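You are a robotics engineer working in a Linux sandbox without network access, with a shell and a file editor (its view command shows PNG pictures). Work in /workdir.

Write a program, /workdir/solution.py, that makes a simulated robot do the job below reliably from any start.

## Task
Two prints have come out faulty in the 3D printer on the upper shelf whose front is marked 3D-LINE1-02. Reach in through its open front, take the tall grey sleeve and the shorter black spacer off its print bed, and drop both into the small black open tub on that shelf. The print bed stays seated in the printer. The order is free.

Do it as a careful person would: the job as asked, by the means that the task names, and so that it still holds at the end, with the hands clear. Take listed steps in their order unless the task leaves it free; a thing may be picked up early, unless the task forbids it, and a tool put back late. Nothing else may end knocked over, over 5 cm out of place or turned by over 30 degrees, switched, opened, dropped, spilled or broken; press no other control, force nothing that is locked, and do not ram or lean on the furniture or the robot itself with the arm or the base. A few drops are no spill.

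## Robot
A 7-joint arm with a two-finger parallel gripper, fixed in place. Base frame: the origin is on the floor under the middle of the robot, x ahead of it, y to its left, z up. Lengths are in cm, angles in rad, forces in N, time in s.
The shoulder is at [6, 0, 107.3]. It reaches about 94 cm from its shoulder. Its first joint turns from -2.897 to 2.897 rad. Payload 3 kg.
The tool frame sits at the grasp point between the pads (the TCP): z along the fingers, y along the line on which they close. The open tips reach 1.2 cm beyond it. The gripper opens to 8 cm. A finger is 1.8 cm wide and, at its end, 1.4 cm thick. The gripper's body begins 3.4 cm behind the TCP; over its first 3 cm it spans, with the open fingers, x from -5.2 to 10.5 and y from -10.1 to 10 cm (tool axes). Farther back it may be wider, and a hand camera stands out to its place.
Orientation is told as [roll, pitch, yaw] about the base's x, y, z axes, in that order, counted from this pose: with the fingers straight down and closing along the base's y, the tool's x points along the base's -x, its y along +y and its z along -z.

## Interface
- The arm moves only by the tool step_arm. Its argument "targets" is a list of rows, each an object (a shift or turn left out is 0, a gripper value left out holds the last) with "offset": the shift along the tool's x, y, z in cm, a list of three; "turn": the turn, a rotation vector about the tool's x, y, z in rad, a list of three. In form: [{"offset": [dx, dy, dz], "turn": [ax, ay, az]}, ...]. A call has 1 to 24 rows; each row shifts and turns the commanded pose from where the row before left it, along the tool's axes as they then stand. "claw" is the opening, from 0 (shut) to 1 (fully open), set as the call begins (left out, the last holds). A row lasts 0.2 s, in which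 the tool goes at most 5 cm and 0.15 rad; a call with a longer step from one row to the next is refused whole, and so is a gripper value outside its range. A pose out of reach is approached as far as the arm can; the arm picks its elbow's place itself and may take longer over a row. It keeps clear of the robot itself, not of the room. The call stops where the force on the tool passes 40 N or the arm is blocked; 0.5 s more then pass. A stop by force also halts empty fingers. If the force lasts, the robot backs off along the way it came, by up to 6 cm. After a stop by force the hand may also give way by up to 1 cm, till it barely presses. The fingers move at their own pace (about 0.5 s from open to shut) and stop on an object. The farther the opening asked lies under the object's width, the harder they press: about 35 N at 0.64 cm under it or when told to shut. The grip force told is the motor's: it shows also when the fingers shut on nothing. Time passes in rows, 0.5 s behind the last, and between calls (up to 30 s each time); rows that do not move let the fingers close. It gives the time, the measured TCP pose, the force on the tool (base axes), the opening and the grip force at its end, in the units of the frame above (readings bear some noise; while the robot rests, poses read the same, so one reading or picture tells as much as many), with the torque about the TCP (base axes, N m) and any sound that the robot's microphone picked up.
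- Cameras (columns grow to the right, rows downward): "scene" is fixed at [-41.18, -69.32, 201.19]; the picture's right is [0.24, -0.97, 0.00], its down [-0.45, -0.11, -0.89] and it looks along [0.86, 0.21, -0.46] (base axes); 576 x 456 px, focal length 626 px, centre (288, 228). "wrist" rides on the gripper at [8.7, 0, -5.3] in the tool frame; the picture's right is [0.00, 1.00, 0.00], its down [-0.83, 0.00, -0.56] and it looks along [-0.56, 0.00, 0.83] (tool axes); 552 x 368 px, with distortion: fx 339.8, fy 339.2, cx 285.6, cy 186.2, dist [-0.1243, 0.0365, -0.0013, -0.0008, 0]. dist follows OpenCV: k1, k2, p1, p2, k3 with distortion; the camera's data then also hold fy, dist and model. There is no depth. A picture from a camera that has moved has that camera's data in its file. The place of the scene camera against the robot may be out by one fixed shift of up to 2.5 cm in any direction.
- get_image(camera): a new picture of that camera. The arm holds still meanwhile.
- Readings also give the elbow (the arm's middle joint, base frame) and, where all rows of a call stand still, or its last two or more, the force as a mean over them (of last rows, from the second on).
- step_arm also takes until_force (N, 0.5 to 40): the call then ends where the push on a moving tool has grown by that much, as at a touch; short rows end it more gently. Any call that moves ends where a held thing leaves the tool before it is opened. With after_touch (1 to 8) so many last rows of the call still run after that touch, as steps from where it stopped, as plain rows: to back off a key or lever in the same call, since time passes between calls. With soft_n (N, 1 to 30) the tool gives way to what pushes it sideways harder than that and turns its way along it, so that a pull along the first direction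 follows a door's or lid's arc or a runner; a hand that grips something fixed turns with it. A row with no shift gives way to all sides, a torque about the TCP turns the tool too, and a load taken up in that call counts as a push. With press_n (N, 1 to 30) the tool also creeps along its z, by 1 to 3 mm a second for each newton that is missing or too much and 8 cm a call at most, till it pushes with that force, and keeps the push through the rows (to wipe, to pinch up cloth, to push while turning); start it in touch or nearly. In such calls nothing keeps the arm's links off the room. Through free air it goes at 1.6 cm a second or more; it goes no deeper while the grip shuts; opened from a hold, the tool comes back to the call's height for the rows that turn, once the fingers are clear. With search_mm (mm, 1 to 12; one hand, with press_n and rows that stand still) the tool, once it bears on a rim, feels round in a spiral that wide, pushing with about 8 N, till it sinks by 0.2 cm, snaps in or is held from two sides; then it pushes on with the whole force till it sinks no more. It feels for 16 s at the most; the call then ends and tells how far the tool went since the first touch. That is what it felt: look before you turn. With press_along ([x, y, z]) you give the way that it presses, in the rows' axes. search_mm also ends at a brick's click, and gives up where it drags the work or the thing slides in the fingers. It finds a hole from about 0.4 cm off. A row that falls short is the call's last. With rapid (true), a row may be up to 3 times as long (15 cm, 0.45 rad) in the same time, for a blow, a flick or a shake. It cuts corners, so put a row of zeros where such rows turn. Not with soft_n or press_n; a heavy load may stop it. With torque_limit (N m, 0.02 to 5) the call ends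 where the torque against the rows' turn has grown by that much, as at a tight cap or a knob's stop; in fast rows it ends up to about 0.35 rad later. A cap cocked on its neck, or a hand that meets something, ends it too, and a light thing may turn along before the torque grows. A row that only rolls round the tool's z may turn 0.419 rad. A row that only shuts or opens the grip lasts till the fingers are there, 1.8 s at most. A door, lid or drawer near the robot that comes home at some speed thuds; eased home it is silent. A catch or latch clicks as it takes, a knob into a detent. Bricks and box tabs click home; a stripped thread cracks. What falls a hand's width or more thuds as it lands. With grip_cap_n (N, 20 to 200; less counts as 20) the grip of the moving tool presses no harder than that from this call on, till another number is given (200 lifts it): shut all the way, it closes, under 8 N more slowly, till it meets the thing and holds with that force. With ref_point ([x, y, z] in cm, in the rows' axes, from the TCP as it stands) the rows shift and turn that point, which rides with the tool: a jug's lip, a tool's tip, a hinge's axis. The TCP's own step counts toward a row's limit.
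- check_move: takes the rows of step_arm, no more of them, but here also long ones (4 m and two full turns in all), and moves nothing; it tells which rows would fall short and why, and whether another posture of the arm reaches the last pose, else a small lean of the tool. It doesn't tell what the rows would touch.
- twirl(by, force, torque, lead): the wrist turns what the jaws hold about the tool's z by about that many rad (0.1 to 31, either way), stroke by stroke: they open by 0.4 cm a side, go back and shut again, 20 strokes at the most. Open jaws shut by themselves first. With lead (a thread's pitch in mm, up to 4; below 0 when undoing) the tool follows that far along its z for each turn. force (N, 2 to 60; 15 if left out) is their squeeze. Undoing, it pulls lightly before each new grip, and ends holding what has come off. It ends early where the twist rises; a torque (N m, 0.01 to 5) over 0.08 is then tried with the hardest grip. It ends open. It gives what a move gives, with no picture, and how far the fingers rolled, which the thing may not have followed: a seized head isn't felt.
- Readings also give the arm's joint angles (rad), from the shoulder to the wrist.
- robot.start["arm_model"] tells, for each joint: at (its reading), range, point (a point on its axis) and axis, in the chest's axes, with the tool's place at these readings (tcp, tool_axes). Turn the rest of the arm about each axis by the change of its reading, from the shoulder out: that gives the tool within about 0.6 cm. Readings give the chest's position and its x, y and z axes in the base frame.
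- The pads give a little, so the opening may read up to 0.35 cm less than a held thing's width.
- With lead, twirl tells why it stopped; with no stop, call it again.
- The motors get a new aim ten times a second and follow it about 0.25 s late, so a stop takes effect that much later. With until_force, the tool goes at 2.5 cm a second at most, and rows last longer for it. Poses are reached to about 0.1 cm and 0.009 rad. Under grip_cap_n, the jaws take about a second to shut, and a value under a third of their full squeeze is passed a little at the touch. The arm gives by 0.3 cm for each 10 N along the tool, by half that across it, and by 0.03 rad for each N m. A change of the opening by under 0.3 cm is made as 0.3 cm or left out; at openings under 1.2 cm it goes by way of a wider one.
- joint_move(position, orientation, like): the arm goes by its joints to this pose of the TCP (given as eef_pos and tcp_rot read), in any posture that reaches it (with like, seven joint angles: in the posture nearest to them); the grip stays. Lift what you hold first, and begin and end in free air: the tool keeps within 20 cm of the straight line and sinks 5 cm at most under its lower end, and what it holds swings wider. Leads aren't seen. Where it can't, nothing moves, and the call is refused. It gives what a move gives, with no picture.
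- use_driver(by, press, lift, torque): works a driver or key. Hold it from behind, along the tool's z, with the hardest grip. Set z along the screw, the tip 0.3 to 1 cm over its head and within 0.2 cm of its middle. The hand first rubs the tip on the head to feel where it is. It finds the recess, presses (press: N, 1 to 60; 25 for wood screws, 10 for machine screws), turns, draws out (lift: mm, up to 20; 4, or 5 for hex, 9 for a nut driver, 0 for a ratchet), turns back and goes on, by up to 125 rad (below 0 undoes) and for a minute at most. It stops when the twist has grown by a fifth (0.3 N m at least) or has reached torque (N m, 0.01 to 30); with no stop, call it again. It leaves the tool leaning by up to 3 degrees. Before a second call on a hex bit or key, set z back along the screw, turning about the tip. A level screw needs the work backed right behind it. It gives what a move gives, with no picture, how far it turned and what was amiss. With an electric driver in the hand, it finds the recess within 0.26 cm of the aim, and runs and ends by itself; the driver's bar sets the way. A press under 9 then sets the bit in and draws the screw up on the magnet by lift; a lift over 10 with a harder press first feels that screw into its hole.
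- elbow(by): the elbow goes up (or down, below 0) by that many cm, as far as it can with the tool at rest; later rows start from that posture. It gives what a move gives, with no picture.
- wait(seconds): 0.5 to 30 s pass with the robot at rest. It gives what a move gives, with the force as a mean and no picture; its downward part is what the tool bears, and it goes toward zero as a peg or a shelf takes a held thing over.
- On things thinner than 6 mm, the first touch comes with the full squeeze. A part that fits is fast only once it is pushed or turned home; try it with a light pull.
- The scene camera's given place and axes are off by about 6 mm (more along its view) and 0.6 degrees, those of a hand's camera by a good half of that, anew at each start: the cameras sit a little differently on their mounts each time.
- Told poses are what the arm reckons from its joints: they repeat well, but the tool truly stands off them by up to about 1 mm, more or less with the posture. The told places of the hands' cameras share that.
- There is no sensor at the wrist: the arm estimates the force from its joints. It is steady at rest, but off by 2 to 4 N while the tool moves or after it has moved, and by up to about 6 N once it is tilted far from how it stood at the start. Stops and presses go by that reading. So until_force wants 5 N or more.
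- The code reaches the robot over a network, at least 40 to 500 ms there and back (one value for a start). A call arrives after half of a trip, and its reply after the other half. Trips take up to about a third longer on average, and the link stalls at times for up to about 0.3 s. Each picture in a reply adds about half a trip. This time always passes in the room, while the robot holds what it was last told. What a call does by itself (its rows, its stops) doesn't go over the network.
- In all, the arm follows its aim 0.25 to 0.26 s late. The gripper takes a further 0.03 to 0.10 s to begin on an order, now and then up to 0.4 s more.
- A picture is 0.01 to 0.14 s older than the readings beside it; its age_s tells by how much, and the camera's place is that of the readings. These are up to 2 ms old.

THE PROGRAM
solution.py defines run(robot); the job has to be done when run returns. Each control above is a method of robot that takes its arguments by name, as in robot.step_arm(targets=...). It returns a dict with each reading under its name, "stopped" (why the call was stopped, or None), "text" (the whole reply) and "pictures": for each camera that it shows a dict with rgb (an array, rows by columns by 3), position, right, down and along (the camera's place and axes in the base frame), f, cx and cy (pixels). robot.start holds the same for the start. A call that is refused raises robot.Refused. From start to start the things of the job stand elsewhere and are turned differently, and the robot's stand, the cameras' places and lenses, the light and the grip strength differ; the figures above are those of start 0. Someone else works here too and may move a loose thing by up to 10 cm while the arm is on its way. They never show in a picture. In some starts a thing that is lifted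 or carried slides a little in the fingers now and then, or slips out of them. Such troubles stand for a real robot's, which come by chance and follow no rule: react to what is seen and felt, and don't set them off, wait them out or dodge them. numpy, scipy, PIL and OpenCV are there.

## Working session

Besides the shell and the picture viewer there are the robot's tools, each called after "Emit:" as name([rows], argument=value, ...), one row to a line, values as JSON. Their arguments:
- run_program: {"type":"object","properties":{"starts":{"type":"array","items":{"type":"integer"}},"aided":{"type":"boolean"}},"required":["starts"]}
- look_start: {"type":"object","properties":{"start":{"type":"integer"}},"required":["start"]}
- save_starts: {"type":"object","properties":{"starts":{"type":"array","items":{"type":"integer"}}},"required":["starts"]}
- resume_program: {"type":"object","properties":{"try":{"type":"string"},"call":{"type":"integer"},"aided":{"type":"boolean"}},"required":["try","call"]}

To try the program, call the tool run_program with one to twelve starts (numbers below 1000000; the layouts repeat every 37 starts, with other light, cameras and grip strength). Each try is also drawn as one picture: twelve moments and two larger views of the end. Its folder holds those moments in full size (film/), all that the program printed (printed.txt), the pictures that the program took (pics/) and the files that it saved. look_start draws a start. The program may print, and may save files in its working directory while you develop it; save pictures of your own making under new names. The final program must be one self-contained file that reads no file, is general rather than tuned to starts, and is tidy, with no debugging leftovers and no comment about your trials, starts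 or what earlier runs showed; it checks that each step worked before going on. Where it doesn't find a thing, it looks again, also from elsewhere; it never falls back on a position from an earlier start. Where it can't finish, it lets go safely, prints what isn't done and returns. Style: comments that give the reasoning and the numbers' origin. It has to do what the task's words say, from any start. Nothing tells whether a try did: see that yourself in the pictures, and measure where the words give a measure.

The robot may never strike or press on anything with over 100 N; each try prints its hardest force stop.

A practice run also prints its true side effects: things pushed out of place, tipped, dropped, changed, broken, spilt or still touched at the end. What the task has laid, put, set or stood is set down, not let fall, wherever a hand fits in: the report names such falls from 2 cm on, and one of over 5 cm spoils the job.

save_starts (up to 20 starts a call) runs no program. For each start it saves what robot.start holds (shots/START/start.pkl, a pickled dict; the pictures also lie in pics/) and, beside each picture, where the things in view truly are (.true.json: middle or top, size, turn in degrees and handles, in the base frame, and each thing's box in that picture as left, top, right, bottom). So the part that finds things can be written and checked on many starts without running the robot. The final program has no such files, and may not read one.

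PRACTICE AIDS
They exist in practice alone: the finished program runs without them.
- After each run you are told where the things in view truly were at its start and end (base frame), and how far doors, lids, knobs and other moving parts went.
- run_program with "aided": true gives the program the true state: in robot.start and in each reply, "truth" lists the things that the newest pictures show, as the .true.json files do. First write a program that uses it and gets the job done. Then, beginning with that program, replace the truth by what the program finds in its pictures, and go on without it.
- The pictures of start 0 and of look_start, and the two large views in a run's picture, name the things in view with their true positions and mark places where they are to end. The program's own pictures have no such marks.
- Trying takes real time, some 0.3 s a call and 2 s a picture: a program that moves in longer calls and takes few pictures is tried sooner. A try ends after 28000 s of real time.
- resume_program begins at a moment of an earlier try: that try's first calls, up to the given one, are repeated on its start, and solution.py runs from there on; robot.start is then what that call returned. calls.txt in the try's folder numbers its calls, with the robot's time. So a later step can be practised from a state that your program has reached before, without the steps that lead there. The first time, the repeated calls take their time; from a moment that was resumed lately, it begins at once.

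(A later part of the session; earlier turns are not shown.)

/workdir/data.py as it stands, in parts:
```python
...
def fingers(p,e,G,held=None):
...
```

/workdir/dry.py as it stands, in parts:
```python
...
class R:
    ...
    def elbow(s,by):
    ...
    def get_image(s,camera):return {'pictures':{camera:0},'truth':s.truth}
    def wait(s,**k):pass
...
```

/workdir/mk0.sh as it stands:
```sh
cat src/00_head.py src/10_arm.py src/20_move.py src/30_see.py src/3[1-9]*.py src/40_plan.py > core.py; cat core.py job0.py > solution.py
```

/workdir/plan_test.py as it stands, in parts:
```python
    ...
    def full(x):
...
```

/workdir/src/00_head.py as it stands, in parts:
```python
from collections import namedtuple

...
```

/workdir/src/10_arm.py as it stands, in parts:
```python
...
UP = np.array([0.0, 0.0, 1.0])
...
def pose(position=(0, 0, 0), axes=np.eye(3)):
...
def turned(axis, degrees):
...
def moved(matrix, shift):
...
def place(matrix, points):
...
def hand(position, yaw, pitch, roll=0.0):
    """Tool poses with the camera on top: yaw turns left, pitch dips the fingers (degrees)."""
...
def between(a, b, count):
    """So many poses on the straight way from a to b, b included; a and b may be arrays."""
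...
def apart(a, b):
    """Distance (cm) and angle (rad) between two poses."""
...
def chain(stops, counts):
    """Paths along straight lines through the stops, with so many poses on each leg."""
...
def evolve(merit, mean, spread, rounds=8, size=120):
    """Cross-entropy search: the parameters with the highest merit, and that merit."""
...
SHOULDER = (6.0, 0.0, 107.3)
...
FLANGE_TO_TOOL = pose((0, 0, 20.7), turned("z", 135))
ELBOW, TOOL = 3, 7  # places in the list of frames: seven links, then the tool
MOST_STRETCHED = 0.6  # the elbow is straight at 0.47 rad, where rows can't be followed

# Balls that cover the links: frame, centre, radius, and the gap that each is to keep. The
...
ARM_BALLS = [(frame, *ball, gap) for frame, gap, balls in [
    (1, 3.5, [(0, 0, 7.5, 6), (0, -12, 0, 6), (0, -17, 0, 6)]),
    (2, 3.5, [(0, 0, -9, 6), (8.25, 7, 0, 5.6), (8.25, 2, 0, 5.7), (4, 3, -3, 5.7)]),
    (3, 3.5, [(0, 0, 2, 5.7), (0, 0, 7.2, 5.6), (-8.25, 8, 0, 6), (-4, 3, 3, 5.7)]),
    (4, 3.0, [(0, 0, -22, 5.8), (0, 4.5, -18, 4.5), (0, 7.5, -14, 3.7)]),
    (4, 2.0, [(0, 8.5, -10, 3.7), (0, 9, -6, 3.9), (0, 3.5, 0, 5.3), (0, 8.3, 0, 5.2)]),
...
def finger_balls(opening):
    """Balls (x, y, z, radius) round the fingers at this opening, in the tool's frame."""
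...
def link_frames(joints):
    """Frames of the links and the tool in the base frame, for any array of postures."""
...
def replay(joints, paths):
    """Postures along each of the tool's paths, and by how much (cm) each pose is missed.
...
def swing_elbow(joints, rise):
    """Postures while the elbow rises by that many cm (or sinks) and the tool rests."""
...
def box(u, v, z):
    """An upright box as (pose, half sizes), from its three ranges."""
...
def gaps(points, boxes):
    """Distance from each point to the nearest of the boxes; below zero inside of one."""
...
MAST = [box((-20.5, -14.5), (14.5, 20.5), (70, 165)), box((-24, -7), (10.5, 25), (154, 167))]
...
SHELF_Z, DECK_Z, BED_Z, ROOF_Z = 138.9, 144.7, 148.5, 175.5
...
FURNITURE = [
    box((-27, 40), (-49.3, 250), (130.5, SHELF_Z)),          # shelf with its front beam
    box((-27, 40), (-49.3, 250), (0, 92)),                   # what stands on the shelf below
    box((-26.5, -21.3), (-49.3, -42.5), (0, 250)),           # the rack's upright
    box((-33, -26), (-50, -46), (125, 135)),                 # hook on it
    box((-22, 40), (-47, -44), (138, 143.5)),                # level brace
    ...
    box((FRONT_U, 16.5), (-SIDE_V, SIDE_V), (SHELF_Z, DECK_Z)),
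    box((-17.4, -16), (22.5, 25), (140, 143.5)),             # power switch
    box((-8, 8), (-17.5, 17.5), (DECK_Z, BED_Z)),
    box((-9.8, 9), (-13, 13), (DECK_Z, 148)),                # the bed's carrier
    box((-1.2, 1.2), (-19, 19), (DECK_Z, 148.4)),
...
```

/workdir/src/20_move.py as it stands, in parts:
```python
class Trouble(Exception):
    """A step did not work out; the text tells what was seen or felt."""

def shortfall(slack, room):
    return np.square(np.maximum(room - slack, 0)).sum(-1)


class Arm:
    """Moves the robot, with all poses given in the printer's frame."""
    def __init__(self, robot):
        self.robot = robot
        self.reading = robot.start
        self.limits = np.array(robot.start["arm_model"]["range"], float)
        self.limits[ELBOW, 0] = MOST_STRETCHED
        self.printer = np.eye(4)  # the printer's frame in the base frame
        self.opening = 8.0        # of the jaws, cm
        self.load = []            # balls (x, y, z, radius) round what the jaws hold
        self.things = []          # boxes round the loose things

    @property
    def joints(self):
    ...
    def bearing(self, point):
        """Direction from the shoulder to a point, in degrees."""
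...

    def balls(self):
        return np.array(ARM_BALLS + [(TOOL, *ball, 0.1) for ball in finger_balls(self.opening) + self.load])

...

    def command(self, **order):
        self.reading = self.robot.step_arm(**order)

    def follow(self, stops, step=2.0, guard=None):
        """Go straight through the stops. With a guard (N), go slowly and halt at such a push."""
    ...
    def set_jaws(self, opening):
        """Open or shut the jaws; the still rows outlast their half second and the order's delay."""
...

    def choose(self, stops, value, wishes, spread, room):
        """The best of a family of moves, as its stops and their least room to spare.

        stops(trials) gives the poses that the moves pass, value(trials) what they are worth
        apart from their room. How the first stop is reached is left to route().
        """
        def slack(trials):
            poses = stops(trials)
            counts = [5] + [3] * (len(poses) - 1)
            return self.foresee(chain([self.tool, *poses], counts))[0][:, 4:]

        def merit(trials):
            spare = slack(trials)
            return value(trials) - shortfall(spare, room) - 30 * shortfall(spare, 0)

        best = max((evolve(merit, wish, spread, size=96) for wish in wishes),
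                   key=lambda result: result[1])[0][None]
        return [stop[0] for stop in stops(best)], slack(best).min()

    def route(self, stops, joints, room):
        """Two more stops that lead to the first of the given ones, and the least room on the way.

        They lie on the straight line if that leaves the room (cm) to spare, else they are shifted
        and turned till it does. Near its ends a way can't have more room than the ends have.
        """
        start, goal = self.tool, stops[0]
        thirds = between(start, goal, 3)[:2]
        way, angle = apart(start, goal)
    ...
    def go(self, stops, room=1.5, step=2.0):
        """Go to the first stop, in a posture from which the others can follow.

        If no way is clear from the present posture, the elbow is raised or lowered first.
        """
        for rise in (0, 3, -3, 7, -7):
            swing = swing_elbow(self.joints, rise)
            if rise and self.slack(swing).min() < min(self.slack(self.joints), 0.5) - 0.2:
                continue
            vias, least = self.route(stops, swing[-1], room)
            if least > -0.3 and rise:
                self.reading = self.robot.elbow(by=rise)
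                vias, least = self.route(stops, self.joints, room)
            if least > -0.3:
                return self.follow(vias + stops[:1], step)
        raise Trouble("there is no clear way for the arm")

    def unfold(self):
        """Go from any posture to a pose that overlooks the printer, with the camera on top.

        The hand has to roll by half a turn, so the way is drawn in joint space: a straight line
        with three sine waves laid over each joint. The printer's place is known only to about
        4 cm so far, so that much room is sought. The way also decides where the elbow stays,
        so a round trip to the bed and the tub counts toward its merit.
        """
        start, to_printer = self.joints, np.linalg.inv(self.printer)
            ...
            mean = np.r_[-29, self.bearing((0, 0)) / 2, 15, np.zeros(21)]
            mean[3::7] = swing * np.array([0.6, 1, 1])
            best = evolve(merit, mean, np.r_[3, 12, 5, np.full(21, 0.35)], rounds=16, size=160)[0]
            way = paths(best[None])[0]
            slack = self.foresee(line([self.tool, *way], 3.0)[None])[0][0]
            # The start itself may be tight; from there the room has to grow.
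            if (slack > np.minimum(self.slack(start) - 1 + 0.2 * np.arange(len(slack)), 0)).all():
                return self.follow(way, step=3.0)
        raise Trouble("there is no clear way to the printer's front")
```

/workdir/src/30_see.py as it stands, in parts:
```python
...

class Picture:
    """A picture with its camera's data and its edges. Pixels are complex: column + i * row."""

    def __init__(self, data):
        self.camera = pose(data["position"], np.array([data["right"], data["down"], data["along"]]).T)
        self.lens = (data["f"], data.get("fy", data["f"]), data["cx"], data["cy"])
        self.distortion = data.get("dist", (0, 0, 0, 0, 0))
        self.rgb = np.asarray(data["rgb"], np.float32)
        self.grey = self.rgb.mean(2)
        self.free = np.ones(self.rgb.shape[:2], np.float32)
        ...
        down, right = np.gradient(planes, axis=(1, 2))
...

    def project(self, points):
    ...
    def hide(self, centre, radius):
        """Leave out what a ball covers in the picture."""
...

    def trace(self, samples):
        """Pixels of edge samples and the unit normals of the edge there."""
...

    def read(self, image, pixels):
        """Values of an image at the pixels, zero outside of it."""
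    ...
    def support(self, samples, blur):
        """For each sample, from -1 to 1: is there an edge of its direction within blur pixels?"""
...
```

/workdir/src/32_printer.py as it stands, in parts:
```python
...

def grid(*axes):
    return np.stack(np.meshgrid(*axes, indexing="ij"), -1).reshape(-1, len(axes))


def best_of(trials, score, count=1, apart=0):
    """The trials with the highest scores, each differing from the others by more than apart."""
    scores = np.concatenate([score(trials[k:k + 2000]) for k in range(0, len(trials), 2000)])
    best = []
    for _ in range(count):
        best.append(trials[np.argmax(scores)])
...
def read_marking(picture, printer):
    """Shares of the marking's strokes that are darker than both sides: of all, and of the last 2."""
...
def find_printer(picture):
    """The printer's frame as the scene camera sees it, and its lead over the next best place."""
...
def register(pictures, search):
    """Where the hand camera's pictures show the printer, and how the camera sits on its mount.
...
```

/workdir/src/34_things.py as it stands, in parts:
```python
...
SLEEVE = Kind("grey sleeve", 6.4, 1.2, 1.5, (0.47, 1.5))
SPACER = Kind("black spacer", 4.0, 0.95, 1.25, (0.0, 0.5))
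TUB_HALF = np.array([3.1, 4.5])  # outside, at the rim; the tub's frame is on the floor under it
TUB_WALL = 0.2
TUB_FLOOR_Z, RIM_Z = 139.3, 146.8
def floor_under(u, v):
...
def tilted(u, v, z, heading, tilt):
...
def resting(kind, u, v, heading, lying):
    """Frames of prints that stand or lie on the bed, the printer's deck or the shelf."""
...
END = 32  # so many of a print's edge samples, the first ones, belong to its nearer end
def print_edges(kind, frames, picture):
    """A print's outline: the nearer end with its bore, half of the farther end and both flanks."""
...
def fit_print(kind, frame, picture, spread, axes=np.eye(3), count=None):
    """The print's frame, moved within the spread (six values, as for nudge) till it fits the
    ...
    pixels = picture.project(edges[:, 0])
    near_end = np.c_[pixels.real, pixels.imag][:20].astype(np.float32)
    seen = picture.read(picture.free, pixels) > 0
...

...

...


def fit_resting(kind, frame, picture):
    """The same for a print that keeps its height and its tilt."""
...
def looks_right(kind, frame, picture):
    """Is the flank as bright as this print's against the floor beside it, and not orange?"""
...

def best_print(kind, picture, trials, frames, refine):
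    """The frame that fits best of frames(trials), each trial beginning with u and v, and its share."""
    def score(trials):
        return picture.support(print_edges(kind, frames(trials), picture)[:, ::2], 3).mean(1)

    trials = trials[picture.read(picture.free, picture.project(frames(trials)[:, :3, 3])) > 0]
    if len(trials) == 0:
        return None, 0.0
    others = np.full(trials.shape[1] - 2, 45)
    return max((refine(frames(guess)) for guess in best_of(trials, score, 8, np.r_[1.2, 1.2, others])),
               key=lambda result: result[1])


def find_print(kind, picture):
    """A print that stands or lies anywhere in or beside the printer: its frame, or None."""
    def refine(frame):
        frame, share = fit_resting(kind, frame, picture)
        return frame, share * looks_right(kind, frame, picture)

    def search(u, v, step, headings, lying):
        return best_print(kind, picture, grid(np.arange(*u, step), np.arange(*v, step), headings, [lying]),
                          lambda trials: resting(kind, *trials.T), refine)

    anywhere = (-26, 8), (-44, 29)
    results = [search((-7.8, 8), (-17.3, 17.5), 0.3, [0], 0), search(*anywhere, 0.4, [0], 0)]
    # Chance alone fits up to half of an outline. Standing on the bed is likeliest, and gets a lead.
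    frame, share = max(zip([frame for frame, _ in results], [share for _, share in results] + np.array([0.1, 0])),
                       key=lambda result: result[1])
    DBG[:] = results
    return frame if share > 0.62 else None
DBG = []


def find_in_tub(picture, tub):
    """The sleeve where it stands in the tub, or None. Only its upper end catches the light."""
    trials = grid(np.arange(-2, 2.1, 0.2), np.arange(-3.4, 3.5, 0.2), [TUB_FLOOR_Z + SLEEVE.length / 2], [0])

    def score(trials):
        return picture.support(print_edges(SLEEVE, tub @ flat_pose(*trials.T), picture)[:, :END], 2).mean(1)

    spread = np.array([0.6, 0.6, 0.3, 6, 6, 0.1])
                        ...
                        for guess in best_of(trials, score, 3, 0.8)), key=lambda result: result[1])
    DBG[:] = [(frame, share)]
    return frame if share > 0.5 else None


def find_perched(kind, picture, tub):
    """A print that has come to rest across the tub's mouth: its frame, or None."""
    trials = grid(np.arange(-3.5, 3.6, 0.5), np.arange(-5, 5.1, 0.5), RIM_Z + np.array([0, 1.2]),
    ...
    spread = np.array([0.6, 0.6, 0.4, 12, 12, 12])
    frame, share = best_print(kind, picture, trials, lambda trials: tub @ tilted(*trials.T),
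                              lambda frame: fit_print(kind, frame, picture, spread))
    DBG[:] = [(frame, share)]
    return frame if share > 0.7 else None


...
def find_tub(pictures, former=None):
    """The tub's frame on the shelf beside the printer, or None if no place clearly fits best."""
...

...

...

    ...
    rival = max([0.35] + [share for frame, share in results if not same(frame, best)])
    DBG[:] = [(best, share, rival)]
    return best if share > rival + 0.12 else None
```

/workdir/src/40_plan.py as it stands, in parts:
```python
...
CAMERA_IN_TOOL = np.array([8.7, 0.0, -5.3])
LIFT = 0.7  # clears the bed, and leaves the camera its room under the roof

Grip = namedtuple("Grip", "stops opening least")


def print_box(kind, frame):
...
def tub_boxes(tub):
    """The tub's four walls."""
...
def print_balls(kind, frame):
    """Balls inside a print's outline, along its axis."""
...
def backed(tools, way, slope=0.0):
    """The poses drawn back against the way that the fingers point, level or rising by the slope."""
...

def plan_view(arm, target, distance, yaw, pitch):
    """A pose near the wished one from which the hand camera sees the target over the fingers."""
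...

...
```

```bash
cd /workdir && cp -r src src_bak1 && python - <<'EOF'
p='src/20_move.py';s=open(p).read()
s=s.replace('''def shortfall(slack, room):''','''class NoWay(Trouble):
    """No move for a step leaves the arm room enough; nothing has moved."""


# A family of moves. For an array of trials, moves(trials) gives the poses that each passes, what
# it is worth, and a margin (cm) that must stay over zero. The search begins at the wish.
Family = namedtuple("Family", "moves wish spread opening")
Move = namedtuple("Move", "stops opening merit least")


def shortfall(slack, room):''')
s=s.replace('''        self.limits[ELBOW, 0] = MOST_STRETCHED
''','''        self.limits[ELBOW, 0], self.limits[WRIST, 0] = MOST_STRETCHED
''')
s=s.replace('''        self.things = []          # boxes round the loose things
''','''        self.things = []          # boxes round the loose things
        self.care = 1.0           # the share of their gaps that the arm's balls keep
''')
a=s.index("    def balls(self):");b=s.index("    def command(self")
s=s[:a]+'''    def slack(self, postures, opening=None):
        """Room to spare (cm) in these postures; a joint near its stop counts as lack of room."""
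        jaws = finger_balls(opening or self.opening) + self.load
        balls, frames = np.array(ARM_BALLS + [(TOOL, *ball, 0.1) for ball in jaws]), link_frames(postures)
        centres = np.concatenate([place(frames[..., k, :, :], balls[balls[:, 0] == k, 1:4])
                                  for k in range(TOOL + 1)], -2)
        found = np.minimum(gaps(centres, MAST), gaps(place(np.linalg.inv(self.printer), centres),
                                                     FURNITURE + self.things))
        to_stop = np.minimum(postures - self.limits[:, 0], self.limits[:, 1] - postures).min(-1)
        return np.minimum((found - balls[:, 4] - self.care * balls[:, 5]).min(-1), 25 * (to_stop - 0.04))

    def foresee(self, paths, joints=None, opening=None):
        """Room to spare at each pose of each path, and the postures along them."""
        postures, misses = replay(self.joints if joints is None else joints, self.printer @ paths)
        return np.minimum(self.slack(postures, opening), 8 - 30 * misses), postures

    def elbow_places(self):
        """The present posture, then others that the elbow can swing to, each with its rise (cm)."""
        yield 0, self.joints
        needed = min(self.slack(self.joints), 0.5) - 0.2
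        for wish in (4, -4, 9, -9):
            swing = swing_elbow(self.joints, wish)
            rise = np.diff(link_frames(swing[[0, -1]])[:, ELBOW, 2, 3])[0]
            if abs(rise) > abs(wish) - 3.5 and self.slack(swing).min() > needed:
                yield float(rise), swing[-1]

'''+s[b:]
a=s.index("    def choose(self");b=s.index("    def route(self")
s=s[:a]+'''    def best_move(self, family, joints, room):
        """The family's best move. How its first stop is reached is left to route()."""
        def judge(trials):
            stops, value, margin = family.moves(trials)
            paths = chain([self.tool, *stops], [5] + [3] * (len(stops) - 1))
            spare = self.foresee(paths, joints, family.opening)[0][:, 4:]
            lack = shortfall(spare, room) + 30 * shortfall(spare, 0) + 100 * np.minimum(margin, 0) ** 2
            return value - lack, np.minimum(spare.min(1), margin)

        best = evolve(lambda trials: judge(trials)[0], family.wish, family.spread, size=96)[0][None]
        stops = [stop[0] for stop in family.moves(best)[0]]
        return Move(stops, family.opening, *np.ravel(judge(best)))

    def choose(self, families, room, purpose):
        """The best move of all the families, with that much room (cm) to spare if it can be had.

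        If none is clear, other places of the elbow are tried, and last of all narrower gaps.
        """
        for self.care in (1.0, 0.4):
            for _, joints in self.elbow_places():
                moves = [self.best_move(family, joints, room) for family in families]
                moves = [move for move in moves if move.least > -0.1]
                if moves:
                    return max(moves, key=lambda move: move.merit)
        raise NoWay(f"the arm has no room to {purpose}")

'''+s[b:]
a=s.index("        for rise in (0, 3, -3, 7, -7):");b=s.index("    def unfold(self")
s=s[:a]+'''        for rise, joints in self.elbow_places():
            vias, least = self.route(stops, joints, room)
            if least > -0.3 and rise:
                self.reading = self.robot.elbow(by=rise)
                vias, least = self.route(stops, self.joints, room)
            if least > -0.3:
                return self.follow(vias + stops[:1], step)
        raise NoWay("there is no clear way for the arm")

'''+s[b:]
s=s.replace('raise Trouble("there is no clear way to the printer','raise NoWay("there is no clear way to the printer')
open(p,'w').write(s)

p='src/10_arm.py';s=open(p).read()
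s=s.replace('''ELBOW, TOOL = 3, 7  # places in the list of frames: seven links, then the tool
MOST_STRETCHED = 0.6  # the elbow is straight at 0.47 rad, where rows can't be followed
''','''ELBOW, WRIST, TOOL = 3, 5, 7  # places in the list of frames: seven links, then the tool
# The elbow is straight at 0.47 rad and the wrist at 0; rows can't be followed through there.
MOST_STRETCHED = 0.6, 0.15
''')
s=s.replace('''    box((-17.4, -16), (22.5, 25), (140, 143.5)),             # power switch
''','''    box((-17.4, -16), (22.5, 25), (140, 143.5)),             # power switch
    box((-17, -16), (-25.8, -18.6), (140.6, 142.8)),         # start key and bed-down key
''')
open(p,'w').write(s)

p='src/30_see.py';s=open(p).read()
s=s.replace('''    def trace(self, samples):''','''    def since(self, earlier):
        """This picture with only those edges that an earlier one from the same stand lacks."""
        points = place(self.camera, grid([-15, 0, 15], [-10, 0, 10], [28]))
        warp = cv2.findHomography(*(as_pairs(picture.project(points)) for picture in (earlier, self)))[0]
        old, free = (cv2.warpPerspective(image, warp, image.shape[::-1])
                     for image in (np.abs(earlier.edges), earlier.free))
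        # Edges may be 2 pixels off their old places; up to strength 4 they are grain.
        old = np.maximum(cv2.dilate(old, np.ones((5, 5))) - 4, 0)
        news = copy.copy(self)
        news.edges = self.edges * np.maximum(1 - 1.5 * old / (np.abs(self.edges) + 0.01), 0)
        news.free, news.fields = self.free * np.floor(free + 0.01), {}
        return news

    def trace(self, samples):''')
s=s.replace('''class Picture:''','''def grid(*axes):
    return np.stack(np.meshgrid(*axes, indexing="ij"), -1).reshape(-1, len(axes))


def as_pairs(pixels):
    return np.c_[pixels.real, pixels.imag].astype(np.float32)


class Picture:''')
s=s.replace('''    def __init__(self, data):
''','''    def __init__(self, data, stand=None):
        self.stand = stand  # the tool's pose in the base frame, for a picture of the hand camera
''')
open(p,'w').write(s)
p='src/32_printer.py';s=open(p).read()
s=s.replace('''def grid(*axes):
    return np.stack(np.meshgrid(*axes, indexing="ij"), -1).reshape(-1, len(axes))


''','')
open(p,'w').write(s)
p='src/00_head.py';s=open(p).read()
s=s.replace("from collections","import copy\nfrom collections")
open(p,'w').write(s)

p='src/34_things.py';s=open(p).read()
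s=s.replace("near_end = np.c_[pixels.real, pixels.imag][:20].astype(np.float32)","near_end = as_pairs(pixels[:20])")
a=s.index("def best_print(");b=s.index("def find_in_tub(")
s=s[:a]+'''def best_print(kind, picture, trials, frames, refine):
    """The frame that fits best of frames(trials), each trial beginning with u and v, and its share."""
    def score(trials):
        return picture.support(print_edges(kind, frames(trials), picture)[:, ::2], 3).mean(1)

    trials = trials[picture.read(picture.free, picture.project(frames(trials)[:, :3, 3])) > 0]
    if len(trials) == 0:
        return None, 0.0
    others = np.full(trials.shape[1] - 2, 45)
    return max((refine(frames(guess)) for guess in best_of(trials, score, 8, np.r_[1.2, 1.2, others])),
               key=lambda result: result[1])


def find_on_bed(kind, picture):
    """A print that stands on the bed: its frame and the share of its outline that fits."""
    def refine(frame):
        frame, share = fit_resting(kind, frame, picture)
        return frame, share * looks_right(kind, frame, picture)

    trials = grid(np.arange(-7.8, 8, 0.3), np.arange(-17.3, 17.5, 0.3), [0], [0])
    return best_print(kind, picture, trials, lambda trials: resting(kind, *trials.T), refine)


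def find_fallen(kind, news):
    """The same for a print that stands or lies anywhere in or before the printer.

    Many straight edges there would fit a lying print, so the picture must hold new edges only.
    """
    results = [best_print(kind, news, grid(np.arange(-26.5, 8, step), np.arange(-44, 29, step), headings, [lying]),
                          lambda trials: resting(kind, *trials.T), lambda frame: fit_resting(kind, frame, news))
               for lying, step, headings in ((0, 0.4, [0]), (1, 0.6, np.arange(0, 360, 20)))]
    return max(results, key=lambda result: result[1])


def find_held(kind, frame, picture):
    """A held print, which may have slid down in the jaws. The camera sees only its upper end."""
    spread = np.array([0.2, 0.2, 0.4, 1, 1, 1])
    found, share = max((fit_print(kind, moved(frame, -slide * UP), picture, spread, count=END)
                        for slide in (0, 0.7, 1.4)), key=lambda result: result[1])
    return found if share > 0.7 else frame


'''+s[b:]
s=s.replace("    DBG[:] = [(frame, share)]\n","").replace("    DBG[:] = [(best, share, rival)]\n","")
open(p,'w').write(s)

p='src/40_plan.py';s=open(p).read()
s=s.replace('''Grip = namedtuple("Grip", "stops opening least")

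''','')
a=s.index("def plan_view(")
s=s[:a]+'''def seated(frame):
    """A print's frame, in the tool's, once the jaws have centred it and squared it up."""
    axis = frame[:3, 2]
    square = axis * ((0, 1, 0) if abs(axis[1]) > 0.7 else (1, 0, 1))
    turn = Rotation.from_rotvec(np.cross(axis, square / np.linalg.norm(square)))
    return pose(frame[:3, 3] * (1, 0, 1), turn.as_matrix() @ frame[:3, :3])


def plan_view(arm, target, distance, yaw, pitch):
    """A pose near the wished one from which the hand camera sees the target over the fingers."""
    wish, spread = np.array([distance, yaw, pitch, 0, 8]), np.array([4, 15, 8, 8, 5])

    def moves(trials):
        distance, yaw, pitch, aside, below = trials.T
        # The camera's axis dips 34 degrees more than the fingers do.
        sight = hand((0, 0, 0), yaw + aside, pitch + 34 - below)[:, :3, 2]
        stand = hand(target - distance[:, None] * sight, yaw, pitch) @ pose(-CAMERA_IN_TOOL)
        return [stand], -np.square((trials - wish) / spread).sum(1) / 2, np.inf

    return arm.choose([Family(moves, wish, spread, arm.opening)], 2.0, "look").stops


def plan_grip(arm, kind, frame):
    """The best grip of a print: a stop 7 cm before it, one just over the grip, and the grip.

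    On the bed the hand comes in level, as the roof leaves the camera only about 2 cm; a dip near
    27 degrees keeps the gripper's body off the bed and the wrist under the roof. Where reach or
    room run short, the print is taken nearer its top and nearer the fingertips.
    """
    axis = frame[:3, 2] * (1 if frame[2, 2] > 0 else -1)
    easy_yaw, standing = arm.bearing(frame[:3, 3]) / 2, axis[2] > 0.95

    def family(width, play, wish, spread, reach):
        """Trials hold yaw, pitch, the place along the axis, how far the TCP stays short of the
        axis, and the slope of the way in. Reach limits how far each may be from the wish."""
        def moves(trials):
            trials = np.clip(trials, *(np.add(wish, side) for side in np.transpose(reach)))
            yaw, pitch, along, short, slope = trials.T
            # Over a lying print the TCP stays 0.7 cm higher, so that the tips clear the floor.
            grips = hand(frame[:3, 3] + along[:, None] * axis + (not standing) * 0.7 * UP, yaw, pitch)
            grips = moved(grips, -short[:, None] * grips[:, :3, 2])
            above = moved(grips, LIFT * UP)
            value = play - np.square((trials - wish) / spread).sum(1) / 6 - np.square((yaw - easy_yaw) / 60)
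            return [backed(above, 7, slope), above, grips], value, np.inf

        return Family(moves, wish, spread, min(width + play, 8))

    if standing:
        # At most, the pads cover the top centimetre and their ends pass the axis by 0.5 cm.
        reach = [(-90, 90), (-30, 40), (-1.5, kind.length / 2 - 1.2), (0, 0.7), (0, 60)]
        grips = [(2 * kind.radius, (easy_yaw, 27, 1, 0, 0), (15, 6, 0.4, 0.2, 8), reach)]
    else:
        # The jaws close level, across its flanks or its ends, and square it up by 10 degrees.
        heading, grips = np.degrees(np.arctan2(axis[1], axis[0])), []
        for width, turn, along in ((2 * kind.radius, 0, kind.length / 4), (kind.length, 90, 0)):
            yaw = easy_yaw + (heading + turn - easy_yaw + 90) % 180 - 90
            reach = [(-10, 10), (-30, 40), (-along, along), (0, 0.2), (-35, 40)]
            grips.append((width, (yaw, 45, 0, 0, 35), (4, 12, 0.5, 0.1, 15), reach))
    families = [family(width, play, *rest) for width, *rest in grips for play in (3.6, 1.6)]
    return arm.choose(families, 1.0, f"grip the {kind.name}")


def plan_release(arm, kind, held, tub, toward, occupied):
    """Stops that bring the held print into the tub's mouth: before it, over it and in it.

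    The print goes to the end that lies toward the given direction, and keeps off the occupied
    places, which are the tops of prints that stand in the tub.
    """
    spine = place(held, np.array([-0.5, 0, 0.5])[:, None] * kind.length * UP)  # foot, middle, top
    radii = np.array([kind.foot_radius, kind.radius, kind.radius])
    end, to_tub = np.sign(tub[:3, 1] @ toward), np.linalg.inv(tub)

    def moves(trials):
        tools = hand(trials[:, :3], *trials[:, 3:].T)
        points, axis = place(to_tub @ tools, spine), (to_tub @ tools @ held)[:, :3, 2]
        across = np.sqrt(1 - np.clip(axis, -1, 1) ** 2)  # how far a ring reaches along each axis
        lean, to_wall = across[:, 2], TUB_HALF - TUB_WALL - np.abs(points[..., :2])
        margins = (to_wall - radii[:, None] * across[:, None, :2]).min(-1)
        # The upper end may overhang the rim: with the middle well inside, the print tips in.
        margins[np.arange(len(tools)), np.where(axis[:, 2] > 0, 2, 0)] += kind.radius + 1.5 * lean
        margins[:, 1] = to_wall[:, 1].min(-1) - kind.radius
        margin = margins.min(-1)
        for top in occupied:  # a touch on its edge does no harm, as the print glances off inward
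            distances = np.linalg.norm(points[..., :2] - place(to_tub, top)[:2], axis=-1)
            margin = np.minimum(margin, (distances - radii).min(-1) - SLEEVE.radius + 0.5)
        lowest = points[..., 2].min(-1) - lean * kind.foot_radius
        over = moved(tools, np.maximum(RIM_Z + 1.2 - lowest, 0.1)[:, None] * UP)
        # A centimetre of margin comes first; then a short fall, an upright print, the wished end.
        value = 8 * (np.minimum(margin, 1.1) + 0.1 * margin - 0.1 * points[:, 1, 2] - 2 * lean ** 2
                     + 0.3 * end * points[:, 1, 1] * (not occupied))
        return [backed(moved(over, 1.5 * UP), 6), over, tools], value, margin - 0.3

    families = [Family(moves, (*place(tub, (0, y, RIM_Z + 3)), yaw, 28, 0), (1, 1, 1, 12, 8, 8), arm.opening)
                for y, yaw in ((-end, -50), (end, -35), (end, -65))]
    return arm.choose(families, 0.8, "get over the tub").stops
'''
open(p,'w').write(s)
EOF
cat > src/50_job.py <<'EOF'


# ---------------------------------------------------------------------------------------------
# The job
# ---------------------------------------------------------------------------------------------

# Views as (target, distance, yaw, pitch). The tub is seen from several sides, as it is black in
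# a dark corner. The deck and the shelf are where a print lands if it slips on the way.
TUB_VIEWS = [((-12, -37, 145), *view) for view in ((30, -40, 20), (25, -50, 30), (22, -35, 36), (22, -65, 36))]
BED_VIEWS = [((-3, 1, BED_Z), 26, 0, 16), ((-4, 12, BED_Z), 26, 15, 18), ((-4, -6, BED_Z), 24, -20, 20)]
DECK_VIEW = (-10, -19, DECK_Z), 26, -20, 22
SHELF_VIEW = (-21, -20, SHELF_Z), 30, -20, 30
BED_CORNER = (-6.3, -14.5)  # the last place over the bed on the way to the tub
GUARD = 12.0  # N; twice the error of the force that the arm estimates
SURE = 0.55   # the share of a print's outline that has to fit; chance alone fits up to half


class Job:
    def __init__(self, robot):
        self.robot, self.arm = robot, Arm(robot)
        self.mount = np.eye(4)        # how the hand camera sits off its told pose
        self.tub = None
        self.before = []              # pictures of bed, deck, shelf and tub before the first grip
        self.left = [SLEEVE, SPACER]  # the tall sleeve would be in the hand's way, so it goes first
        self.places = {}              # frames of the prints that are left, as last seen
        self.sighted = []             # those whose places are fresh enough to plan a grip on
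        self.sleeve_top = None        # where the sleeve's top is, once it stands in the tub
        self.held = None              # kind and frame, in the tool's frame, of the print in hand
        self.way_in = []              # the stops of the last grip

    def look(self, masked=True):
        """A picture of the hand camera in the printer's frame."""
        picture = Picture(self.robot.get_image(camera="wrist")["pictures"]["wrist"], self.arm.tool_in_base)
        picture.camera = np.linalg.inv(self.arm.printer) @ picture.camera @ self.mount
        return self.mask(picture) if masked else picture

    def mask(self, picture):
        """Leave the fingers and their load out of a picture."""
        for ball in finger_balls(self.arm.reading["grip_width"]) + self.arm.load:
            picture.hide(place(self.arm.tool, ball[:3]), 1.15 * ball[3])
        return picture

    def look_from(self, target, distance, yaw, pitch):
        if target[1] > -30:  # before the printer, the hand points halfway along the arm's bearing
            yaw += self.arm.bearing((0, 0)) / 2
        self.avoid()
        self.arm.go(plan_view(self.arm, np.array(target, float), distance, yaw, pitch))
        return self.look()

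    def look_again(self, earlier):
        """A picture from the stand of an earlier one, and one of what has changed outside the tub."""
        self.avoid()
        self.arm.go([np.linalg.inv(self.arm.printer) @ earlier.stand])
        picture = self.look()
        news = picture.since(earlier)
        for centre in grid([-1.2, 1.2], [-2.6, 0, 2.6], SHELF_Z + np.array([2, 4.5, 7])):
            news.hide(place(self.tub, centre), 2.0)
        return picture, news

    def avoid(self, target=None):
        """Tell the arm of the loose things. Till the tub is found, it blocks that end of the shelf.

        Of the print to be gripped only the core counts: the hand's balls keep 1 cm to spare.
        """
        things = [box((-24, 6), (-44, -30), (SHELF_Z, RIM_Z))] if self.tub is None else tub_boxes(self.tub)
        for kind, frame in self.places.items():
            core = frame, np.array([0.4, 0.4, kind.length / 2 - 0.3])
            things.append(core if kind is target else print_box(kind, frame))
        self.arm.things = things

    def place_printer(self):
        """Place the printer roughly with the scene camera. The arm may hide it, so it ducks."""
        picture = self.robot.start["pictures"]["scene"]
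        for _ in range(3):
            printer, lead = find_printer(Picture(picture))
            if lead > 0.2:
                self.arm.printer = printer
                return
            if self.arm.tool[2, 3] > SHOULDER[2] + 10:
                self.arm.follow([moved(self.arm.tool, -8 * UP)], guard=GUARD)
            picture = self.robot.get_image(camera="scene")["pictures"]["scene"]
        raise Trouble("the scene camera doesn't show the printer")

    def settle(self, pictures, search):
        """Correct the printer's frame and the camera's mount, if the pictures show the printer."""
        change, mount, share = register(pictures, search)
        if share < 0.55:
            return False
        self.arm.printer, self.mount = self.arm.printer @ change, self.mount @ mount
        for picture in pictures:
            picture.camera = np.linalg.inv(change) @ picture.camera @ mount
        return True

    def survey(self):
        """Measure the printer with the hand camera, read its marking, find the tub and the prints."""
        self.place_printer()
        self.avoid()
        self.arm.unfold()
        for turn in (-12, 24, None):
            front = self.look()
            if self.settle([front], search=6):
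                whole, last_sign = read_marking(front, np.eye(4))
                if whole > 0.6 and last_sign > 0.45:
                    break
            if turn is None:
                raise Trouble("no printer marked 3D-LINE1-02 is in view")
            tool = backed(self.arm.tool, 2)
            self.arm.follow([pose(tool[:3, 3], turned("z", turn) @ tool[:3, :3])], guard=GUARD)
        pictures = [self.look_from(*view) for view in (SHELF_VIEW, *TUB_VIEWS[:2], DECK_VIEW, BED_VIEWS[0])]
        if not self.settle([front, *pictures], search=0.5):
            raise Trouble("the pictures of the printer don't agree")
        shelf, *beside, deck, bed = pictures
        self.before = [bed, deck, shelf, beside[0]]
        self.seek_tub(beside)
        self.note_prints(bed)

    def seek_tub(self, pictures):
        """Find the tub in the pictures, adding views from elsewhere till its place is clear."""
        for view in TUB_VIEWS[::-1] + [None]:
            tub = find_tub(pictures[-3:], self.tub)
            if tub is not None:
                self.tub = tub
                return
            if view is None:
                raise Trouble("the tub isn't to be seen")
            pictures.append(self.look_from(*view))

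    def note_prints(self, picture, news=None):
        """Note where the picture shows prints that aren't sighted yet."""
        for kind in self.left:
            if kind in self.sighted:
                continue
            frame, share = find_on_bed(kind, picture)
            if news is not None and share < 0.75:
                fallen, new_share = find_fallen(kind, news)
                if new_share > max(share - 0.1, 0.45):
                    frame, share = fit_resting(kind, fallen, picture)
            if share > SURE:
                self.places[kind] = frame
                self.sighted.append(kind)

    def seek_prints(self):
        """Look round till all prints that are left are sighted: one unseen might get knocked."""
        for view in self.before + BED_VIEWS[1:]:
            if len(self.sighted) == len(self.left):
                return
            try:
                self.note_prints(*self.look_again(view) if view in self.before else [self.look_from(*view)])
            except NoWay:
                continue

    def choose_grip(self):
        """The first print that can be seen and reached, and its grip."""
        self.seek_prints()
        trouble = NoWay("no print that is left is to be seen")
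        for kind in self.left:
            if kind in self.sighted:
                self.avoid(kind)
                try:
                    return kind, plan_grip(self.arm, kind, self.places[kind])
                except NoWay as no_way:
                    trouble = no_way
        self.sighted = []
        raise trouble

    def sight(self, kind, tolerance):
        """Measure a print again from close by; it has to be within the tolerance (cm) of its place."""
        former = self.places.pop(kind)
        frame, share = fit_resting(kind, former, self.look())
        if share < SURE - 0.05:
            raise Trouble(f"the {kind.name} is no longer where it was")
        self.places[kind] = frame
        if apart(frame, former)[0] > tolerance or frame[:3, 2] @ former[:3, 2] < np.cos(np.radians(7)):
            self.sighted = [other for other in self.left if other in self.places]
            raise Trouble(f"the {kind.name} is off the place that its grip was planned for")
        return frame

    def pick(self, kind, grip):
        """Take a print. It is sighted three times on the way in, as someone may move it."""
        arm, (ready, above, at) = self.arm, grip.stops
        planned, shift, self.sighted = self.places[kind], np.zeros(3), []
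        arm.set_jaws(grip.opening)
        arm.go(grip.stops)
        for leg in ([], [between(ready, above, 2)[0]], [above, at]):
            arm.follow([moved(stop, shift) for stop in leg], 1.0, GUARD)
            shift = (self.sight(kind, 0.4 if leg else 0.8) - planned)[:3, 3]
        self.way_in = [moved(stop, shift) for stop in grip.stops]
        arm.set_jaws(0)
        self.hold(kind, seated(np.linalg.inv(arm.tool) @ self.places.pop(kind)))
        arm.follow([self.way_in[1]], 0.5, GUARD + 3)

    def hold(self, kind, frame):
        """Note how a print sits in the jaws, and check that their opening agrees."""
        # The pads give by up to 0.35 cm; on the foot ring they stand 0.6 cm wider.
        width = kind.length if abs(frame[1, 2]) > 0.7 else 2 * kind.radius
        if not -0.5 < self.arm.reading["grip_width"] - width < 0.9:
            self.held, self.arm.load = None, []
            raise Trouble(f"the jaws don't hold the {kind.name}")
        self.held, self.arm.load = (kind, frame), print_balls(kind, frame)

    def carry(self):
        """Keep low over the bed as far as it goes, so that a print that slips doesn't fall far."""
        arm, tool = self.arm, self.arm.tool
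        if floor_under(*tool[:2, 3]) != BED_Z or tool[1, 3] < BED_CORNER[1] + 3:
            return
        self.avoid()
        yaw = np.degrees(np.arctan2(tool[1, 2], tool[0, 2]))
        corners = [pose((*BED_CORNER, tool[2, 3]), turned("z", wish - yaw) @ tool[:3, :3])
                   for wish in arm.bearing(BED_CORNER) / 2 + np.array([-12, -25, 0])]
        slack = arm.foresee(between(tool, np.array(corners), 12))[0].min(1)
        if slack.max() > -0.1:
            arm.follow([corners[np.minimum(slack, 0.2).argmax()]])

    def aim(self):
        """Bring the held print before the tub, and give the stops from there into its mouth.

        A look from there tells whether the tub is still in place and the print has slid.
        """
        arm, kind = self.arm, self.held[0]
        # The sleeve goes to the far end, which leaves the easier end to the spacer.
        outward = self.tub[:3, 3] - place(np.linalg.inv(arm.printer), SHOULDER)
        toward = outward if len(self.left) > 1 else -outward
        occupied = [] if self.sleeve_top is None else [self.sleeve_top]
        for _ in range(4):
            self.avoid()
            tub, held = self.tub, self.held[1]
            stops = plan_release(arm, kind, held, tub, toward, occupied)
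            arm.go(stops, room=0.8)
            picture = self.look(masked=False)
            seen = np.linalg.inv(arm.tool) @ find_held(kind, arm.tool @ held, picture)
            slid = apart(seen, held)[0] > 0.5
            self.hold(kind, seen if slid else held)
            self.seek_tub([self.mask(picture)])
            shift, turn = (self.tub - tub)[:3, 3], abs(self.tub[:3, 0] @ tub[:3, 1])
            if not slid and np.linalg.norm(shift) < 0.6 and turn < 0.08 and apart(arm.tool, stops[0])[0] < 1:
                return [moved(stop, shift) for stop in stops]
        raise Trouble("the tub or the print doesn't stay in its place")

    def drop(self):
        """Let the held print go in the tub's mouth, draw back and check where it went."""
        kind, (before, over, inside) = self.held[0], self.aim()
        self.arm.follow([over, inside], 1.0, GUARD)
        self.hold(*self.held)
        self.let_go()
        self.arm.follow([over, before], 1.0, GUARD)
        self.arm.set_jaws(8)
        self.check_tub(kind)
        self.left.remove(kind)

    def let_go(self):
        self.arm.set_jaws(min(self.arm.reading["grip_width"] + 1.5, 8))
        self.held, self.arm.load = None, []

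    def check_tub(self, kind):
        """Check a drop. Only a standing sleeve shows in the dark of the tub; otherwise a print
        counts as in when it is neither across the tub's mouth nor on the shelf around."""
        pictures = [self.look()]
        self.seek_tub(pictures)
        picture = pictures[-1]
        if kind is SLEEVE or SLEEVE not in self.left:
            sleeve = find_in_tub(picture, self.tub)
            self.sleeve_top = None if sleeve is None else place(sleeve, SLEEVE.length / 2 * UP)
            if sleeve is not None:
                if kind is SLEEVE:
                    return
                picture.hide(self.sleeve_top, SLEEVE.radius)
        frame, share = find_perched(kind, picture, self.tub)
        if share < 0.75:
            frame, share = find_fallen(kind, self.look_again(self.before[-1])[1])
        if share > SURE:
            self.places[kind], self.sighted = frame, [kind]
            raise Trouble(f"the {kind.name} has missed the tub")

    def recover(self):
        """After a hitch: if the jaws are empty, open them and draw back the way they point."""
        arm = self.arm
        arm.reading = self.robot.wait(seconds=2)  # what moves comes to rest
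        if self.held and arm.reading["grip_width"] > 1.0:
            return
        self.held, arm.load = None, []
        arm.set_jaws(max(arm.reading["grip_width"], 6))
        self.avoid()
        ways = np.array([between(arm.tool, backed(arm.tool, 7, slope), 5) for slope in (25, 10, 0, 45)])
        slack = np.minimum(arm.foresee(ways)[0], 0.5).sum(1)
        arm.follow([ways[slack.argmax(), -1]], 1.0, GUARD)

    def clear_bed(self):
        """Bring the prints to the tub one by one, taking up again after each hitch."""
        patience = 10
        while self.left:
            try:
                if not self.held:
                    self.pick(*self.choose_grip())
                    self.carry()
                self.drop()
            except Trouble as trouble:
                # A search that found no way is unlikely to find one next time.
                patience -= 4 if isinstance(trouble, NoWay) else 1
                if patience <= 0:
                    raise
                print(f"Trying again: {trouble}.")
                if not isinstance(trouble, NoWay):
                    self.recover()

    def withdraw(self):
        """End with empty jaws and the hand clear. A print still in hand is set down where it stood."""
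        self.avoid()
        if self.held:
            ready, above, at = self.way_in
            self.arm.go([above, at], room=0.5)
            self.arm.follow([at], 0.5, GUARD)
            self.let_go()
            self.arm.follow([above, ready], 1.0, GUARD)
        if self.tub is not None:
            self.arm.go(plan_view(self.arm, np.array([-12, -20, DECK_Z]), 38, -25, 20))


def run(robot):
    job = Job(robot)
    try:
        job.survey()
        job.clear_bed()
    except (Trouble, robot.Refused) as trouble:
        print(f"Giving up: {trouble}.")
    try:
        job.withdraw()
    except (Trouble, robot.Refused) as trouble:
        print(f"The hand isn't clear: {trouble}.")
    for kind in job.left:
        print(f"Not done: the {kind.name} isn't known to be in the tub.")
EOF
python - <<'EOF'
p='/workdir/src/34_things.py';s=open(p).read()
s=s.replace('''    """A print that has come to rest across the tub's mouth: its frame, or None."""''','''    """A print that has come to rest across the tub's mouth: its frame and the share that fits."""''')
s=s.replace('''    frame, share = best_print(kind, picture, trials, lambda trials: tub @ tilted(*trials.T),
                              lambda frame: fit_print(kind, frame, picture, spread))
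    return frame if share > 0.7 else None
''','''    return best_print(kind, picture, trials, lambda trials: tub @ tilted(*trials.T),
                      lambda frame: fit_print(kind, frame, picture, spread))
''')
open(p,'w').write(s)
EOF
sh mk.sh devlog.py; python -c "import solution"
```

```text
(no output)
```

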